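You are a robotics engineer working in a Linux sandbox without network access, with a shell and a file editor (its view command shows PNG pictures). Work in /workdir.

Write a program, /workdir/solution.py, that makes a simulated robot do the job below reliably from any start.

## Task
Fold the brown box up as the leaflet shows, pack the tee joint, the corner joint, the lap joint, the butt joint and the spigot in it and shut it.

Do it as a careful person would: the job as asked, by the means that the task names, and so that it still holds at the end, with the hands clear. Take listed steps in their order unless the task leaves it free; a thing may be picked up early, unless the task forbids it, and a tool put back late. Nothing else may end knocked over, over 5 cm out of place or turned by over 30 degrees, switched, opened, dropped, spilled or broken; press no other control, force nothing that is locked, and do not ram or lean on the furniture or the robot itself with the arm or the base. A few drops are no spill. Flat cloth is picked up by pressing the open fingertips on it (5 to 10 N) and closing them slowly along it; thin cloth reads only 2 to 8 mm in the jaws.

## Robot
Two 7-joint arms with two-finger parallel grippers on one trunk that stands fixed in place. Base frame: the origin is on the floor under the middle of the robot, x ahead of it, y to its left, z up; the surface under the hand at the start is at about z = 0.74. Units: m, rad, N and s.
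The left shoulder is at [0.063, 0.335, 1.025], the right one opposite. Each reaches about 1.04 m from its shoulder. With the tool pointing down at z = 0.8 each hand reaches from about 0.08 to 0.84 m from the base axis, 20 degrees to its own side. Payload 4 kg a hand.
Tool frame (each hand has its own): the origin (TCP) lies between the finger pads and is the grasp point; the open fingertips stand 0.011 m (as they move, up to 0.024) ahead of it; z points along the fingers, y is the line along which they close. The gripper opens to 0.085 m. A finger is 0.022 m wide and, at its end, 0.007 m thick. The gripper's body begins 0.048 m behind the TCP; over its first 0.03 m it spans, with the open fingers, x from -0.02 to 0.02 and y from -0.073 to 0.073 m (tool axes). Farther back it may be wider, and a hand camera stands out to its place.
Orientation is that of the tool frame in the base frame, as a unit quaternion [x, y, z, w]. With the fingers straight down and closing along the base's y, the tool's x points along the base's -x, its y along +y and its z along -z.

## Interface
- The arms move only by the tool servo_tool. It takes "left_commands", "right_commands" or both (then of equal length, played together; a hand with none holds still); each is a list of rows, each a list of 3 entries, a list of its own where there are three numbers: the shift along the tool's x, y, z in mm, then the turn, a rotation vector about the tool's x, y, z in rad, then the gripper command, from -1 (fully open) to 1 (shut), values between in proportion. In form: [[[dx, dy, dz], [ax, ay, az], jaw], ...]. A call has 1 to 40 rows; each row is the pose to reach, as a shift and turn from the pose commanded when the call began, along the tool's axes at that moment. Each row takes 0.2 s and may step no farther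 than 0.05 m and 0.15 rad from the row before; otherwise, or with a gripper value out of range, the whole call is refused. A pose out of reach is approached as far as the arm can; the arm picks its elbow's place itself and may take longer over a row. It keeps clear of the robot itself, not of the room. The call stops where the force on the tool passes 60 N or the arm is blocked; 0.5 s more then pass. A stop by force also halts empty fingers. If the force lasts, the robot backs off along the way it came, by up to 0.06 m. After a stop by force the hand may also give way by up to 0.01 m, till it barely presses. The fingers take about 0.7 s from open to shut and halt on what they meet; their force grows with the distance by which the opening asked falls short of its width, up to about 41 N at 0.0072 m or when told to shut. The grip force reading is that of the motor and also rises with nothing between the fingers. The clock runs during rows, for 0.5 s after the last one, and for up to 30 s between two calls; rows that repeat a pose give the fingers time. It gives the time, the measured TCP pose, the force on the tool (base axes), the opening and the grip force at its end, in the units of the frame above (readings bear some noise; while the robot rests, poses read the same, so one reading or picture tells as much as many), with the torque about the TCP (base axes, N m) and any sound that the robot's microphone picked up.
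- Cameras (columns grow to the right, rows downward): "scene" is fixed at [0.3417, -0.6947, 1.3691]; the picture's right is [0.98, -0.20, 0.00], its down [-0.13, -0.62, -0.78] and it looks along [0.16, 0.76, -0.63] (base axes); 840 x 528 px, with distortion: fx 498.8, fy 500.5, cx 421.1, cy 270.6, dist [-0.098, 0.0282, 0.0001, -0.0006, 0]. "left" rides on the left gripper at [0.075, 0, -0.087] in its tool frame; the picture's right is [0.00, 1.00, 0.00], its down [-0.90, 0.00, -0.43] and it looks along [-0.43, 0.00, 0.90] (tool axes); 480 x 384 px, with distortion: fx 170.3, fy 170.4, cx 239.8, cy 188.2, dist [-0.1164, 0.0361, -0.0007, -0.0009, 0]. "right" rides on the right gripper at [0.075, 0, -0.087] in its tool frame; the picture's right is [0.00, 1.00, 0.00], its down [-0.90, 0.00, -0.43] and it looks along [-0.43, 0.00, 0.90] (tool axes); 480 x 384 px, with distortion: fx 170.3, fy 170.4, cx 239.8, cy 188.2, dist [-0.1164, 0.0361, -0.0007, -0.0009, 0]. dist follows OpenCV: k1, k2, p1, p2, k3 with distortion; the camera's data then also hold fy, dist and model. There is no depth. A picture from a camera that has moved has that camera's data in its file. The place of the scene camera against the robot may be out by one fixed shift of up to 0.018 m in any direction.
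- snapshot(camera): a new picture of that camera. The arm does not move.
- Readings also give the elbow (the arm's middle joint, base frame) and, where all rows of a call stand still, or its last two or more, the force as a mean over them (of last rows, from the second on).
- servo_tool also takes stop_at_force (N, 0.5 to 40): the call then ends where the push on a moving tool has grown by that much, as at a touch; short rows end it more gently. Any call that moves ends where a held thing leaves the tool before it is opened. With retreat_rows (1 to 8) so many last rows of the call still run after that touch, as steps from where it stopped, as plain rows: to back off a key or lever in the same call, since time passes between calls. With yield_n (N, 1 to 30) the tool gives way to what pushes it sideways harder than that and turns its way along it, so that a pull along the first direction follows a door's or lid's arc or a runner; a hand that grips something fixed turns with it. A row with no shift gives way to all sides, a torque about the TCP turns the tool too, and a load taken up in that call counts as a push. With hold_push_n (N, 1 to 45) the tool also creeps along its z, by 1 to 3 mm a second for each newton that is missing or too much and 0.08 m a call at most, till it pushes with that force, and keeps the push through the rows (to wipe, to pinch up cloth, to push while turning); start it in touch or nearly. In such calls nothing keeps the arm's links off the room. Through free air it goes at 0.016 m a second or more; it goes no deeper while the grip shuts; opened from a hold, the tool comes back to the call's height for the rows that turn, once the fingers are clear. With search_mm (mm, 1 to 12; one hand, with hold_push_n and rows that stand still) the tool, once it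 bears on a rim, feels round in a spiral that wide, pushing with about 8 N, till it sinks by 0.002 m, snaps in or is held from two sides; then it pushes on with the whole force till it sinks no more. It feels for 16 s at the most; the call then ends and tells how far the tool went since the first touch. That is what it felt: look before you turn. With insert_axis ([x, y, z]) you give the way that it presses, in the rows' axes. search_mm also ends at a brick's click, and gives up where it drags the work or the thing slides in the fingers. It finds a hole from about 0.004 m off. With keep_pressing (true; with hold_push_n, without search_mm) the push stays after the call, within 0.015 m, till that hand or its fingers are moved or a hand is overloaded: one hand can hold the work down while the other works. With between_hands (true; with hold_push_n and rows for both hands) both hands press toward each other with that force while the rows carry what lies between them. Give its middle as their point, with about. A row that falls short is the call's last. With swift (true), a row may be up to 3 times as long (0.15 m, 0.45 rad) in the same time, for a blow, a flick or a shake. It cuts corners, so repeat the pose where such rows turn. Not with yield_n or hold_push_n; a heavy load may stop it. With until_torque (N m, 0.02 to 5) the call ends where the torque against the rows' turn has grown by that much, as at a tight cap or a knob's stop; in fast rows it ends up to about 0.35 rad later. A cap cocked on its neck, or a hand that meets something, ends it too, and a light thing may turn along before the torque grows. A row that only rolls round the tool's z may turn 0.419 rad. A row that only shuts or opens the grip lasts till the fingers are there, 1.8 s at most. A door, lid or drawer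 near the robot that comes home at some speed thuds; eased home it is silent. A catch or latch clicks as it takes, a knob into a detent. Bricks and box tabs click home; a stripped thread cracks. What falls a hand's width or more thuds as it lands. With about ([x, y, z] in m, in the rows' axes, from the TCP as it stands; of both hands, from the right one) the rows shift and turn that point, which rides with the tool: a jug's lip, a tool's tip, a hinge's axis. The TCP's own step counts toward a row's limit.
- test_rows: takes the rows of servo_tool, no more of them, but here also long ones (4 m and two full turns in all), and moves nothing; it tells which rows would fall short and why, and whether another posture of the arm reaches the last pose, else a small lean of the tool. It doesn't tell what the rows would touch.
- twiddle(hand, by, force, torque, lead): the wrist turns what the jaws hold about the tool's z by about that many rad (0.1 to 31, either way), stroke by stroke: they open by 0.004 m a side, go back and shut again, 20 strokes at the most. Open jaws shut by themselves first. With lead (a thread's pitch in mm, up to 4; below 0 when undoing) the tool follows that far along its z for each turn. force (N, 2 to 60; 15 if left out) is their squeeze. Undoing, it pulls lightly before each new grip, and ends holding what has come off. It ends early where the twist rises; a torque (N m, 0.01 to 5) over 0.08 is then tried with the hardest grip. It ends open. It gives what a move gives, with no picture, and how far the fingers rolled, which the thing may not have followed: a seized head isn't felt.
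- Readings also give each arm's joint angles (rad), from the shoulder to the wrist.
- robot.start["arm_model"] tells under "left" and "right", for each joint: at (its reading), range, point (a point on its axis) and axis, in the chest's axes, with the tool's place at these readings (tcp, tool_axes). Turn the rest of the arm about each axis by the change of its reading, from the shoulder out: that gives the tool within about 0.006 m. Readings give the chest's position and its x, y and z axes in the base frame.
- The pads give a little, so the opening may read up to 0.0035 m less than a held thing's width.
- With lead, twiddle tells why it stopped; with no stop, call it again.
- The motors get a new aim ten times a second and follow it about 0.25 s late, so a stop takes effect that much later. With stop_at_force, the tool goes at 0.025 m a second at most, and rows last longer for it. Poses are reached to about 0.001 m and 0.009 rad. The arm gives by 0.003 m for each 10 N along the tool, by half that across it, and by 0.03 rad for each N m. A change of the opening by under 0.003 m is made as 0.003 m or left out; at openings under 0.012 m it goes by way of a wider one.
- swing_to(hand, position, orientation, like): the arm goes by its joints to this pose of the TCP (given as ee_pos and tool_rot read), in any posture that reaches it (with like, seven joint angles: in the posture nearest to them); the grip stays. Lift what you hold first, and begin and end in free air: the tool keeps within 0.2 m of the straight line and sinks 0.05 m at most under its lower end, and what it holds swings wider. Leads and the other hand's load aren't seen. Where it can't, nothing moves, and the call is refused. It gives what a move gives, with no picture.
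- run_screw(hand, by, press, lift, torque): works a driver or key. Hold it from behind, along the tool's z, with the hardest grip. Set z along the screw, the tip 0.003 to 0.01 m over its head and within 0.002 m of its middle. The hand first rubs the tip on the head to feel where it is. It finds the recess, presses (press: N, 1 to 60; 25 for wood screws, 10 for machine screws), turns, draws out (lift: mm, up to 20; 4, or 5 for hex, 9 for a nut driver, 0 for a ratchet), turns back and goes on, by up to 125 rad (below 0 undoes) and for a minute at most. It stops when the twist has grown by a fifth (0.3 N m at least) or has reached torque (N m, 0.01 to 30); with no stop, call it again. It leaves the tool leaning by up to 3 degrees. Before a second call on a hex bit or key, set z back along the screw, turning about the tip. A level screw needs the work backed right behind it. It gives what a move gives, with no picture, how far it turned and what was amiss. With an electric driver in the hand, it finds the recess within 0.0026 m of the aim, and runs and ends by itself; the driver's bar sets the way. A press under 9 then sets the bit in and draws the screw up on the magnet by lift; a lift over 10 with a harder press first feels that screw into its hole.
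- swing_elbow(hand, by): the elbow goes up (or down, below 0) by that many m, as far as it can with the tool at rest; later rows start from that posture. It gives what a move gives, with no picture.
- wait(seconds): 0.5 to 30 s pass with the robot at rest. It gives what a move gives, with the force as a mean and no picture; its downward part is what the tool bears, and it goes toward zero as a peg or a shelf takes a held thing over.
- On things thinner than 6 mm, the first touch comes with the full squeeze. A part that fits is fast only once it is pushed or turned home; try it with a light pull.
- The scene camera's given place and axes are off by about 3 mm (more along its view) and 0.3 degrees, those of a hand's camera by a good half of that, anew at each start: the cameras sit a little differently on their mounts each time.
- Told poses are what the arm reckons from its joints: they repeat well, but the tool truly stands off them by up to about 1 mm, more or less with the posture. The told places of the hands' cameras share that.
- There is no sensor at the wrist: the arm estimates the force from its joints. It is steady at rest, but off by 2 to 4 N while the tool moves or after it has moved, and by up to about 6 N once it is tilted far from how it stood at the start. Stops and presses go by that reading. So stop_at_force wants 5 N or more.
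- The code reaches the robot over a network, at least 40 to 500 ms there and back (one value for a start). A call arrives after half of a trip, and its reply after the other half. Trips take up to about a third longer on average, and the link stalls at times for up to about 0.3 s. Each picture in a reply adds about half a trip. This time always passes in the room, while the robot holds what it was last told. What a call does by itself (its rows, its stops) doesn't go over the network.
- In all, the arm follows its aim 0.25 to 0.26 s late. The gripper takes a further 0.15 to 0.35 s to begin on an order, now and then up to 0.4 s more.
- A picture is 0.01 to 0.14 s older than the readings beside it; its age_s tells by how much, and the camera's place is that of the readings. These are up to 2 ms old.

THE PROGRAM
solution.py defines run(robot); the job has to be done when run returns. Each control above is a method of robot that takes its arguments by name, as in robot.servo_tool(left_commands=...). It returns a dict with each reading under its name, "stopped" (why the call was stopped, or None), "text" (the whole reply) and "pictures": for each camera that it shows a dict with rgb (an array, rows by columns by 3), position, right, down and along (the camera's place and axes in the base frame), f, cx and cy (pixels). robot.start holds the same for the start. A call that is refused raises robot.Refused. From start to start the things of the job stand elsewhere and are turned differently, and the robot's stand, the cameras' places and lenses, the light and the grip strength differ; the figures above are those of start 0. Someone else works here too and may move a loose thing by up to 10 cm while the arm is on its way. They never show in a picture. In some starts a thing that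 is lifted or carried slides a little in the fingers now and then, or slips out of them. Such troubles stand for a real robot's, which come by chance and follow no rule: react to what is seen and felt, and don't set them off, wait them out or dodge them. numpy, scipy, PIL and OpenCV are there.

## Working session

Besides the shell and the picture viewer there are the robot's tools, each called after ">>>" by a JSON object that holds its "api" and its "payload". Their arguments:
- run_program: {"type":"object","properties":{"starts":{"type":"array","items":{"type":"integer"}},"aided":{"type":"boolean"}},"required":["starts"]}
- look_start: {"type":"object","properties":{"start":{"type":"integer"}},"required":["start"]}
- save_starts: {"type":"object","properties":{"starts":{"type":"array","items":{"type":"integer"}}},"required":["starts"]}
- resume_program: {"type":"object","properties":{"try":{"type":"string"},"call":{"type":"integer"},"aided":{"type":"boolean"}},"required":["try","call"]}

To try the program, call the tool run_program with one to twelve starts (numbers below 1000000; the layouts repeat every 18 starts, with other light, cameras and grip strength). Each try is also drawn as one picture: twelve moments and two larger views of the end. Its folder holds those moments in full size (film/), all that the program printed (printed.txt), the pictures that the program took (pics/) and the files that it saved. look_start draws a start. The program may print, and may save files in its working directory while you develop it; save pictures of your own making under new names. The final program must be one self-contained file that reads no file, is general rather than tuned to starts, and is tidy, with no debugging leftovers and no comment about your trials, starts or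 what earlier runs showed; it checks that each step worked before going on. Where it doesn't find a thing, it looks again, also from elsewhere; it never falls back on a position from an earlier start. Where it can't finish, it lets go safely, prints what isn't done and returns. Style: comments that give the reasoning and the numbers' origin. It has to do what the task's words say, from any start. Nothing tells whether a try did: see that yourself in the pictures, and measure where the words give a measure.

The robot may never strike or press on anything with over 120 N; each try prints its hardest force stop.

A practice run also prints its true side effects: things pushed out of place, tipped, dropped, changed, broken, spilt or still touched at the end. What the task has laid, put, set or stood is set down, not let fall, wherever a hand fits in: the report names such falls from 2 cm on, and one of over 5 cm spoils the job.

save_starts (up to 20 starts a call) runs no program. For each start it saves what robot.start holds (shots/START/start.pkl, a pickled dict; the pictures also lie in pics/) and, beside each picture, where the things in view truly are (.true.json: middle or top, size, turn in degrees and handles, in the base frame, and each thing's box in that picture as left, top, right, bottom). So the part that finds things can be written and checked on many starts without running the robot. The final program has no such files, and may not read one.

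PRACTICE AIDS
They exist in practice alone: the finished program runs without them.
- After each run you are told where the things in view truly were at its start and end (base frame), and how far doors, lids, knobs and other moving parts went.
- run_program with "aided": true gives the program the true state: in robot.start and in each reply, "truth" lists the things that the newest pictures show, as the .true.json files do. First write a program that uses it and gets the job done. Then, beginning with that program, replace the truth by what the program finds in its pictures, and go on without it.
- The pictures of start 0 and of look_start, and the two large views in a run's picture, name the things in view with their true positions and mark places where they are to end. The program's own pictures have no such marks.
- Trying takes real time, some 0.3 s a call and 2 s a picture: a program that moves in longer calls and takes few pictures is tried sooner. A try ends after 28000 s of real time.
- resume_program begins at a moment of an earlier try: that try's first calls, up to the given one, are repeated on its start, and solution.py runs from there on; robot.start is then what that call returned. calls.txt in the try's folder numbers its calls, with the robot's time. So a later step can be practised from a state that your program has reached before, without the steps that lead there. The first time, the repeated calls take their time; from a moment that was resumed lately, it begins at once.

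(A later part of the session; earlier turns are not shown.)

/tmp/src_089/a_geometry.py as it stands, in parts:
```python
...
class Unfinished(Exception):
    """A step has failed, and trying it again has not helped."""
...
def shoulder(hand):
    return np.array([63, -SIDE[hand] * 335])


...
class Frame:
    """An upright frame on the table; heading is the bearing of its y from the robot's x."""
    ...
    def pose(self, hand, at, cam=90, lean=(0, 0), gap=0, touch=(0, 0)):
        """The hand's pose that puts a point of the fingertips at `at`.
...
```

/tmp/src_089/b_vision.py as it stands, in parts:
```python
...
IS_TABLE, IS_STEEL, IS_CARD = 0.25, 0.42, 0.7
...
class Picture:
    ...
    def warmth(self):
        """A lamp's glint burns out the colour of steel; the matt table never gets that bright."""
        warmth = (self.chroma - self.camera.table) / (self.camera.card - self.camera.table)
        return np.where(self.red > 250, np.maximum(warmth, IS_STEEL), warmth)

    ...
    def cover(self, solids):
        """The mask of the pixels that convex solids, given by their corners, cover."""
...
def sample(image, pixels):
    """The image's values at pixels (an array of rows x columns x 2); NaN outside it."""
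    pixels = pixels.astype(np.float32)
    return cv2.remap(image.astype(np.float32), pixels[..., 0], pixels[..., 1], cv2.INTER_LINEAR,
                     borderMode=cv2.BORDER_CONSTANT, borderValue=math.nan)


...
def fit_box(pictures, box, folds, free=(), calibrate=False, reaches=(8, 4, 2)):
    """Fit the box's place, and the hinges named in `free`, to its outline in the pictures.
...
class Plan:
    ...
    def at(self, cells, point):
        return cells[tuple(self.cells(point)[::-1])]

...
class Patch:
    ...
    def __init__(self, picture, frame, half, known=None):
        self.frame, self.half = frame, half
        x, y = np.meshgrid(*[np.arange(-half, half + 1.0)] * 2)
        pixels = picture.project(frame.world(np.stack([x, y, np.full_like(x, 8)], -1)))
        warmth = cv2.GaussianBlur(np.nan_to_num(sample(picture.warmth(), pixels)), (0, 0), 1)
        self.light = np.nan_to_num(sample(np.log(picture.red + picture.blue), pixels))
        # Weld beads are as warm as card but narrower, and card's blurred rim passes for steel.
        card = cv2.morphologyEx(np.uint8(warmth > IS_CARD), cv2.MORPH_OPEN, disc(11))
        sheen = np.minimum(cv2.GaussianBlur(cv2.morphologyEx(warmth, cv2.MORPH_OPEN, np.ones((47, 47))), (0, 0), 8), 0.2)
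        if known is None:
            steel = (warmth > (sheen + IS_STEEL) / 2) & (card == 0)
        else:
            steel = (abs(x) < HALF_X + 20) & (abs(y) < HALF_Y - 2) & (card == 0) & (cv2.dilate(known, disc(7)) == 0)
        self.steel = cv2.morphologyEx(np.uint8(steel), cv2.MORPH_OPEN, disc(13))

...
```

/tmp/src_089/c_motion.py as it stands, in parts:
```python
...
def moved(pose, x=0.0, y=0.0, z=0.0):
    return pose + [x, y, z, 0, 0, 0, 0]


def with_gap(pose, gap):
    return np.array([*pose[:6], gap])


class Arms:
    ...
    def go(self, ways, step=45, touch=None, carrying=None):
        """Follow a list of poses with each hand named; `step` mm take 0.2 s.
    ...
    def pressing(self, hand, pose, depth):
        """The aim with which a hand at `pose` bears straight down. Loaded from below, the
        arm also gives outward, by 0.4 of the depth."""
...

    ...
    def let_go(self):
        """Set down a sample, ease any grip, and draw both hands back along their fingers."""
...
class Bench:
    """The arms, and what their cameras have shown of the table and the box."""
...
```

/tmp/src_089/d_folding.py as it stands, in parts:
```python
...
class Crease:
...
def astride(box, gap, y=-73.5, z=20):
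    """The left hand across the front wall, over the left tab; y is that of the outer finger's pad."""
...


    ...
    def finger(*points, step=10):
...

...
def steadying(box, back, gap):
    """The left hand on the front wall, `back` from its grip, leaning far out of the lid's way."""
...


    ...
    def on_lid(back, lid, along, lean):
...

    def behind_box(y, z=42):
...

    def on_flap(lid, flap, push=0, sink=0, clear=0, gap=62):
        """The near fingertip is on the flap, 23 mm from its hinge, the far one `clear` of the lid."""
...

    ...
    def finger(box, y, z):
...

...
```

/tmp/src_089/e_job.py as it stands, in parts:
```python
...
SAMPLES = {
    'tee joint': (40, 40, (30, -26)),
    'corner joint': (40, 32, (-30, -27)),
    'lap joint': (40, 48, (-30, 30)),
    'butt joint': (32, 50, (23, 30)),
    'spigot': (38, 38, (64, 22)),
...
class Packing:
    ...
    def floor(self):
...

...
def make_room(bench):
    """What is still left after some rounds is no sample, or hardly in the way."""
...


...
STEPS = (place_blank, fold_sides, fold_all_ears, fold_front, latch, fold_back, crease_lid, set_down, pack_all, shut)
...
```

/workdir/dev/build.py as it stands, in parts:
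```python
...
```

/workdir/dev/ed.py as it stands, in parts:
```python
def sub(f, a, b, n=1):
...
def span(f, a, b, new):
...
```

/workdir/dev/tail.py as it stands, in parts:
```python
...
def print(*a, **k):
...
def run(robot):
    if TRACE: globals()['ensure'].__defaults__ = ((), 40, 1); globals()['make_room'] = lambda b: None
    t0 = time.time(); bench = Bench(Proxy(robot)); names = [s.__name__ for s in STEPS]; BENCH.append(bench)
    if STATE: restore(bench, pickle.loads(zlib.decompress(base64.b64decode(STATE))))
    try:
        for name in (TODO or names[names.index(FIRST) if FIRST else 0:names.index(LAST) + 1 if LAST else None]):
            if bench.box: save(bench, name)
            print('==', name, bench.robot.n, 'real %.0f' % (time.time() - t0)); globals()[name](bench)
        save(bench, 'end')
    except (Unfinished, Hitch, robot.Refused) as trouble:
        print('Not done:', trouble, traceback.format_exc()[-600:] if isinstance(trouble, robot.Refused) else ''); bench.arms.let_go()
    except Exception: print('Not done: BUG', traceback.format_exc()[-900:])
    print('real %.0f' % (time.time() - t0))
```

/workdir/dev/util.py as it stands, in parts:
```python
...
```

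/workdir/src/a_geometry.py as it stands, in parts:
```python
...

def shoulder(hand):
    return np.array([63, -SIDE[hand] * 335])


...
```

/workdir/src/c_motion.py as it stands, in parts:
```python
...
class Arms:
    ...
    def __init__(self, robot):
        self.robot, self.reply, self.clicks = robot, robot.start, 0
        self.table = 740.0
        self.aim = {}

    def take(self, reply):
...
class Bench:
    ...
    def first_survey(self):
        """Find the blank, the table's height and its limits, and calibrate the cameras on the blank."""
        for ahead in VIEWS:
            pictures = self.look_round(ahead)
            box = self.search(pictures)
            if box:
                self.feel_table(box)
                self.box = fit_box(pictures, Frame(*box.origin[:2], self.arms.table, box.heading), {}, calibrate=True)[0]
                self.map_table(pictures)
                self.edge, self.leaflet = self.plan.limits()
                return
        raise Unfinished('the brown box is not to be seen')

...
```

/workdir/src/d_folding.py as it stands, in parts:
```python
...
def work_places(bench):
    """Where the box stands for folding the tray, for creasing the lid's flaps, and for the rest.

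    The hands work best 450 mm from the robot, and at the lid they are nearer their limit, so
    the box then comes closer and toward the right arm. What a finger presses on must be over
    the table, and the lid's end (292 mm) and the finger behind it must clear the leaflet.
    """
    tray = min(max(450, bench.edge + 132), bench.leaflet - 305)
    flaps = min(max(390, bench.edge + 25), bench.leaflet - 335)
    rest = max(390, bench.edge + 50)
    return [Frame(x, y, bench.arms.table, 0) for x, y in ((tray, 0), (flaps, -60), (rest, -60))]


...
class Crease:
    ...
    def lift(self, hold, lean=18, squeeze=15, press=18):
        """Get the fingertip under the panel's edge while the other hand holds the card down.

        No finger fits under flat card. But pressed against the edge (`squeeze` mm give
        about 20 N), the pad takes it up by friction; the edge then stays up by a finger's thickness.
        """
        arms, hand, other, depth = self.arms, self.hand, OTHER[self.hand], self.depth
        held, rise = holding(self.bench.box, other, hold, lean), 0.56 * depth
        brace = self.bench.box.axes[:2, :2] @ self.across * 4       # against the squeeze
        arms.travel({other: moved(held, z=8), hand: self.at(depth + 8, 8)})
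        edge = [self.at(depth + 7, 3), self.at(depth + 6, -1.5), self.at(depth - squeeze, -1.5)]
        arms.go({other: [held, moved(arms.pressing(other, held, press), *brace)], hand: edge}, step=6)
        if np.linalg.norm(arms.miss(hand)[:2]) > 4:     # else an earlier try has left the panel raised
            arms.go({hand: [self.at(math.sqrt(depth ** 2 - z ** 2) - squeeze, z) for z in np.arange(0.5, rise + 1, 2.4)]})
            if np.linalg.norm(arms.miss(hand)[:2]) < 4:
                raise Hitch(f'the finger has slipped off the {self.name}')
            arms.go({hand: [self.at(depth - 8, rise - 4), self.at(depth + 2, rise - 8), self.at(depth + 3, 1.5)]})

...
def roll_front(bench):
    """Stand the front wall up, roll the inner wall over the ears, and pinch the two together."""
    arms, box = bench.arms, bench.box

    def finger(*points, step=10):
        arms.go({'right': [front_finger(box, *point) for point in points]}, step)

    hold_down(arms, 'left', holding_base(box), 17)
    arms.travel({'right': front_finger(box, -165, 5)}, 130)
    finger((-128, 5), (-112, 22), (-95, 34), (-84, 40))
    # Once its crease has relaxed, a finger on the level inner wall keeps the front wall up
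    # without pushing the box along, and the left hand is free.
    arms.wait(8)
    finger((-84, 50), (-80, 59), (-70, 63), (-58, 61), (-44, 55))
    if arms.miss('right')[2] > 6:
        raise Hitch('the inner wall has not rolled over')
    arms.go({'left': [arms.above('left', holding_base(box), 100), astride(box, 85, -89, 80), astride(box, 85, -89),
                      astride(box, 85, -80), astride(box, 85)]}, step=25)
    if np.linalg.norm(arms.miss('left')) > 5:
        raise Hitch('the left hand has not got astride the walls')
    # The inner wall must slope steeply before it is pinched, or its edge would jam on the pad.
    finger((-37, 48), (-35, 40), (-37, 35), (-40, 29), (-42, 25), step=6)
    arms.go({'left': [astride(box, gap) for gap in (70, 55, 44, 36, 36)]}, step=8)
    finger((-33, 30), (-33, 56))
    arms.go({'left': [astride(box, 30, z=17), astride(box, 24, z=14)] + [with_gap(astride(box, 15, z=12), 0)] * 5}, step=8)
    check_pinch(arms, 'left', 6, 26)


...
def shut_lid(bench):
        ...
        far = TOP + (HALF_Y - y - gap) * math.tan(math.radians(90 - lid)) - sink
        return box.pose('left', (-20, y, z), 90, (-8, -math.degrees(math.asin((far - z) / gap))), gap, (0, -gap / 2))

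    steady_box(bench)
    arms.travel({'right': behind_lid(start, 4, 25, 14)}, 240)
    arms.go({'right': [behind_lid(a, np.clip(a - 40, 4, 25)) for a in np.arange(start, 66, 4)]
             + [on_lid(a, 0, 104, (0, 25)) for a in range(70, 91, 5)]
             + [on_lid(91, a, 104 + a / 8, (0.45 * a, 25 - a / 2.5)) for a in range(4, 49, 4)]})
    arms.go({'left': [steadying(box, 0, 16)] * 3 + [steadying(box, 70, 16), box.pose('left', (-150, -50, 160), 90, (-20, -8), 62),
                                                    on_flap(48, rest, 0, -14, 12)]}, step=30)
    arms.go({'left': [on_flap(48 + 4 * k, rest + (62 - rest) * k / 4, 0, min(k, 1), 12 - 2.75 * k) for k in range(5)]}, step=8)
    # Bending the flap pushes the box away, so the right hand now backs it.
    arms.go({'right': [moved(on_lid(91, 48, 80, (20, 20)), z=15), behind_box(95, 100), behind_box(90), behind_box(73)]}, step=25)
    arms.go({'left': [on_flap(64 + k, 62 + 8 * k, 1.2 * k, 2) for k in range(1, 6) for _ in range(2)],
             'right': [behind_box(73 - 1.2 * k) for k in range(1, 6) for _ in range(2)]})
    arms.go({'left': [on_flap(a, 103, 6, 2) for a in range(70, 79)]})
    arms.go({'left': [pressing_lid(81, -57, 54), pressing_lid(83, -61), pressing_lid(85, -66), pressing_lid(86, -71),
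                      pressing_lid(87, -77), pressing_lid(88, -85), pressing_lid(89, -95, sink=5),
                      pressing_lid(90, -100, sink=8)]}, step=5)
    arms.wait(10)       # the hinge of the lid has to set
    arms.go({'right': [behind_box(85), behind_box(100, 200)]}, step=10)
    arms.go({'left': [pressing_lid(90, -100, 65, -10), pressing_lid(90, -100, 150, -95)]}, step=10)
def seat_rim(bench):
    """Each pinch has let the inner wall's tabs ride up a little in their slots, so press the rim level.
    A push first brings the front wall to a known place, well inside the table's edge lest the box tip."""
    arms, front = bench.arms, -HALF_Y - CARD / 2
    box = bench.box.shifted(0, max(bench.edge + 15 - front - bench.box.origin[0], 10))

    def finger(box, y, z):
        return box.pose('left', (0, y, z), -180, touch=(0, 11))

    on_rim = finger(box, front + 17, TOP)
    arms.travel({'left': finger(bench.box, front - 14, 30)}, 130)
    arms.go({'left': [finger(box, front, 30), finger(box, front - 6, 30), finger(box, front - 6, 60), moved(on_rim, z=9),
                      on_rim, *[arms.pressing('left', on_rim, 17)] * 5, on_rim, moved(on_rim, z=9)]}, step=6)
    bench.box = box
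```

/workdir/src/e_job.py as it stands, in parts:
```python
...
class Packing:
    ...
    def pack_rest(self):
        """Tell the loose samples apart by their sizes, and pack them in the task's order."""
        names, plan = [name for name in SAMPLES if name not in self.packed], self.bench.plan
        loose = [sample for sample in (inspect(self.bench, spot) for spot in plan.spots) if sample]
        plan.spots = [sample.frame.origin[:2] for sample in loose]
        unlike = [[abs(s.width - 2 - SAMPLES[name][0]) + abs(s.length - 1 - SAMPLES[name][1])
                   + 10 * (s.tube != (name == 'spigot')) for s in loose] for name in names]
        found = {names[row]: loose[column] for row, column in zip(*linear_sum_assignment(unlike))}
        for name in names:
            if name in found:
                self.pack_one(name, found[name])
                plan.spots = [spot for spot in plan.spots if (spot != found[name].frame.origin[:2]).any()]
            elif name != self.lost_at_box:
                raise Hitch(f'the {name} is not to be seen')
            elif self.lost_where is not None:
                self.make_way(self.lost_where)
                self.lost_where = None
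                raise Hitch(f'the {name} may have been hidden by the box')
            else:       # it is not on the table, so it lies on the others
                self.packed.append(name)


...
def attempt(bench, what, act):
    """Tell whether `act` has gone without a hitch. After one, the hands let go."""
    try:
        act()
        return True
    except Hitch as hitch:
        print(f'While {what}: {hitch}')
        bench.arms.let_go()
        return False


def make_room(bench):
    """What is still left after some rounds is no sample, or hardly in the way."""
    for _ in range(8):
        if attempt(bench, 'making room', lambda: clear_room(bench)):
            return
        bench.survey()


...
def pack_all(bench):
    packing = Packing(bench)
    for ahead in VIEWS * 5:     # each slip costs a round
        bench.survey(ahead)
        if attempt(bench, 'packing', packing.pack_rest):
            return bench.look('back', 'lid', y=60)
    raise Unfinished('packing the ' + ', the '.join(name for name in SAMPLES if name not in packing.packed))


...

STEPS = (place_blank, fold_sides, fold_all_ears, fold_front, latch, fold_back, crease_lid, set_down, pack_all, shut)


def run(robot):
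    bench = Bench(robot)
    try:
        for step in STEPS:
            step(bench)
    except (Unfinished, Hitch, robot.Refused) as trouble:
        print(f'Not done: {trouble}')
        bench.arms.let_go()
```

```bash
cd /workdir; cat > /tmp/e.py <<'EOF'
exec(open('/workdir/dev/ed.py').read())
import re
s=open(V).read()
s=re.sub(r'(?<![A-Za-z_.])sample\(', 'values_at(', s); open(V,'w').write(s)
sub(V,'''        views = np.sort([values_at(np.where(p.cover(solids), math.nan, p.warmth()), at)
''','''        views = np.sort([values_at(np.where(p.cover(solids), math.nan, p.warmth()), at)
''')
sub(V,'''        sheen = np.minimum(cv2.GaussianBlur(cv2.morphologyEx(warmth, cv2.MORPH_OPEN, np.ones((47, 47))), (0, 0), 8), 0.2)
        if known is None:
            steel = (warmth > (sheen + IS_STEEL) / 2) & (card == 0)
''','''        if known is None:
            sheen = cv2.morphologyEx(warmth, cv2.MORPH_OPEN, np.ones((47, 47)))     # what is wider than any sample
            sheen = np.minimum(cv2.GaussianBlur(sheen, (0, 0), 8), 0.2)
            steel = (warmth > (sheen + IS_STEEL) / 2) & (card == 0)
''')
sub(G,'''def shoulder(hand):
''','''def shoulder(hand):
    """Its place from above, as the robot's data give it; it is 1025 over the floor."""
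''')
sub(M,'''        self.table = 740.0
        self.aim = {}
''','''        self.table = 740.0      # the nominal height, until it has been felt
        self.aim = {}           # the pose that each hand was last told; rows count from it
''')
sub(M,'''                self.box = fit_box(pictures, Frame(*box.origin[:2], self.arms.table, box.heading), {}, calibrate=True)[0]
''','''                box.origin[2] = self.arms.table
                self.box = fit_box(pictures, box, {}, calibrate=True)[0]
''')
sub(M,'''            except Hitch as hitch:
                print(f'The {hand} hand is not clear: {hitch}')''','''            except (Hitch, self.robot.Refused) as trouble:
                print(f'The {hand} hand is not clear: {trouble}')''')
sub(F,'''            arms.go({hand: [self.at(math.sqrt(depth ** 2 - z ** 2) - squeeze, z) for z in np.arange(0.5, rise + 1, 2.4)]})
''','''            arms.go({hand: [self.at(math.sqrt(depth ** 2 - z ** 2) - squeeze, z)
                            for z in np.arange(0.5, rise + 1, 2.4)]})
''')
sub(F,'''    arms.go({'left': [astride(box, 30, z=17), astride(box, 24, z=14)] + [with_gap(astride(box, 15, z=12), 0)] * 5}, step=8)
''','''    arms.go({'left': [astride(box, 30, z=17), astride(box, 24, z=14), *[with_gap(astride(box, 15, z=12), 0)] * 5]},
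            step=8)
''')
sub(F,'''    arms.go({'left': [steadying(box, 0, 16)] * 3 + [steadying(box, 70, 16), box.pose('left', (-150, -50, 160), 90, (-20, -8), 62),
                                                    on_flap(48, rest, 0, -14, 12)]}, step=30)
    arms.go({'left': [on_flap(48 + 4 * k, rest + (62 - rest) * k / 4, 0, min(k, 1), 12 - 2.75 * k) for k in range(5)]}, step=8)
    # Bending the flap pushes the box away, so the right hand now backs it.
    arms.go({'right': [moved(on_lid(91, 48, 80, (20, 20)), z=15), behind_box(95, 100), behind_box(90), behind_box(73)]}, step=25)
''','''    # At 48 degrees the flap is still clear of the front wall. The left hand goes round the wing and takes over.
    round_wing = box.pose('left', (-150, -50, 160), 90, (-20, -8), 62)
    arms.go({'left': [*[steadying(box, 0, 16)] * 3, steadying(box, 70, 16), round_wing, on_flap(48, rest, 0, -14, 12)]},
            step=30)
    arms.go({'left': [on_flap(48 + 4 * k, rest + (62 - rest) * k / 4, 0, min(k, 1), 12 - 2.75 * k) for k in range(5)]},
            step=8)
    # The flap has to be bent past square to get behind the inner wall. That pushes the box
    # away, so the right hand now backs it.
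    arms.go({'right': [moved(on_lid(91, 48, 80, (20, 20)), z=15), behind_box(95, 100), behind_box(90), behind_box(73)]},
            step=25)
''')
sub(F,'''    arms.go({'left': [finger(box, front, 30), finger(box, front - 6, 30), finger(box, front - 6, 60), moved(on_rim, z=9),
                      on_rim, *[arms.pressing('left', on_rim, 17)] * 5, on_rim, moved(on_rim, z=9)]}, step=6)
''','''    push = [finger(box, front, 30), finger(box, front - 6, 30), finger(box, front - 6, 60)]
    press = [moved(on_rim, z=9), on_rim, *[arms.pressing('left', on_rim, 17)] * 5, on_rim, moved(on_rim, z=9)]
    arms.go({'left': push + press}, step=6)
''')
sub(F,'''    """Where the box stands for folding the tray, for creasing the lid's flaps, and for the rest.
''','''    """Where the box stands for folding the tray, for its back wall and lid, and for packing and shutting.
''')
sub(J,'''            else:       # it is not on the table, so it lies on the others
                self.packed.append(name)
''','''            else:
                print(f'The {name} slipped over the box and is not on the table, so it lies hidden in the box')
                self.packed.append(name)
''')
sub(J,'''def make_room(bench):
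    """What is still left after some rounds is no sample, or hardly in the way."""
''','''def make_room(bench):
    """Clear the room, looking again after each hitch. What is left after so many rounds is no sample."""
''')
span(J,'STEPS = (place_blank',None,'''STEPS = (
    ('placing the blank', place_blank),
    ('folding the sides', fold_sides),
    ('folding the ears', fold_all_ears),
    ('folding the front wall', fold_front),
    ('locking the front wall', latch),
    ('folding the back wall', fold_back),
    ('creasing the lid', crease_lid),
    ('setting the box upright', set_down),
    ('packing', pack_all),
    ('shutting the box', shut),
)


def run(robot):
    bench = Bench(robot)
    for k, (_, step) in enumerate(STEPS):
        try:
            step(bench)
        except Exception as trouble:        # whatever it is, the hands must not stay on the work
            print(f'Stopped: {trouble}. Not done:', ', '.join(what for what, _ in STEPS[k:]))
            bench.arms.let_go()
            return
''')
sub(J,'''    raise Unfinished('packing the ' + ', the '.join(name for name in SAMPLES if name not in packing.packed))''',
'''    raise Unfinished('the box still lacks the ' + ', the '.join(name for name in SAMPLES if name not in packing.packed))''')
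sub(T,"[s.__name__ for s in STEPS]","[s.__name__ for _, s in STEPS]")
EOF
python3 /tmp/e.py; awk 'length>120{print FILENAME": "FNR": "length}' src/*.py; grep -n "STEPS" dev/mock.py dev/t13.py; sed -n 100,108p src/b_vision.py; sed -n 183,199p src/b_vision.py
```

```text
dev/mock.py:59:        for step in STEPS:
    if not len(ends):
        return ends, shares, normals, pixels
    offsets = np.arange(-reach - 3, reach + 3.1, 0.5)
    lines = pixels[:, None] + offsets[:, None] * normals[:, None]
    exposed = np.all(values_at(picture.cover(solids), lines[:, (offsets >= 2) & (offsets <= 4)]) < 0.5, 1)
    warmth = values_at(picture.warmth(), lines)
    # Red less the table's share of blue mixes linearly in a blurred edge, unlike the warmth.
    brown = values_at(picture.red - math.exp(picture.camera.table) * picture.blue, lines)
    fall = np.nan_to_num(brown[:, 3:-7] - brown[:, 7:-3])       # over 2 pixels, 3 from the line's ends
        self.learn_colours(pictures, pixels)
        # Fingers, sheen and tall things hide the table in some views, and steel mirrors it in
        # one or two. The value a third of the way up from the coldest is proof against both.
        views = np.sort([values_at(np.where(p.cover(solids), math.nan, p.warmth()), at)
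                         for p, at in zip(pictures, pixels)], axis=0)
        third = np.isfinite(views).sum(0, keepdims=True) // 3
        warmth = np.take_along_axis(views, third, 0)[0]
        self.table, self.card, self.hidden = warmth < IS_TABLE - 0.05, warmth > IS_CARD, np.isnan(warmth)

    def learn_colours(self, pictures, pixels):
        """In front of the robot the commonest cold colour is the table, and the warm one the card."""
        near = (abs(self.points[..., 0] - 550) < 170) & (abs(self.points[..., 1]) < 400)
        for camera in {p.camera for p in pictures if p.camera.table is None}:
            seen = np.concatenate([values_at(p.chroma, at)[near]
                                   for p, at in zip(pictures, pixels) if p.camera is camera])
            seen = seen[~np.isnan(seen)]
            middle = np.percentile(seen, [5, 95]).mean()
```

```bash
cd /workdir; sed -i 's/for step in STEPS:/for _, step in STEPS:/' dev/mock.py; python3 dev/mock.py 2>&1 | tail -8; python3 dev/build.py final; wc -l solution.py
```

```text
10 edge 207 far 718 moves 0 parked 0 t 685 226 {('lift', 'close'): 78}
11 edge 293 far 817 moves 0 parked 0 t 684 226 {('lift', 'close'): 77, ('hold_down', 'close'): 82}
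12 edge 292 far 799 moves 0 parked 0 t 743 244 {('lift', 'close'): 77, ('hold_down', 'close'): 82}
13 edge 188 far 704 moves 0 parked 0 t 700 226 {('lift', 'close'): 78}
14 edge 332 far 777 moves 0 parked 0 t 702 223 {('lift', 'close'): 77, ('hold_down', 'close'): 82}
15 edge 219 far 718 moves 0 parked 0 t 685 226 {('lift', 'close'): 78}
16 edge 335 far 774 moves 0 parked 0 t 714 231 {('lift', 'close'): 77, ('hold_down', 'close'): 82}
17 edge 333 far 856 moves 0 parked 0 t 650 210 {('lift', 'close'): 77, ('hold_down', 'close'): 82}
1623 solution.py
```

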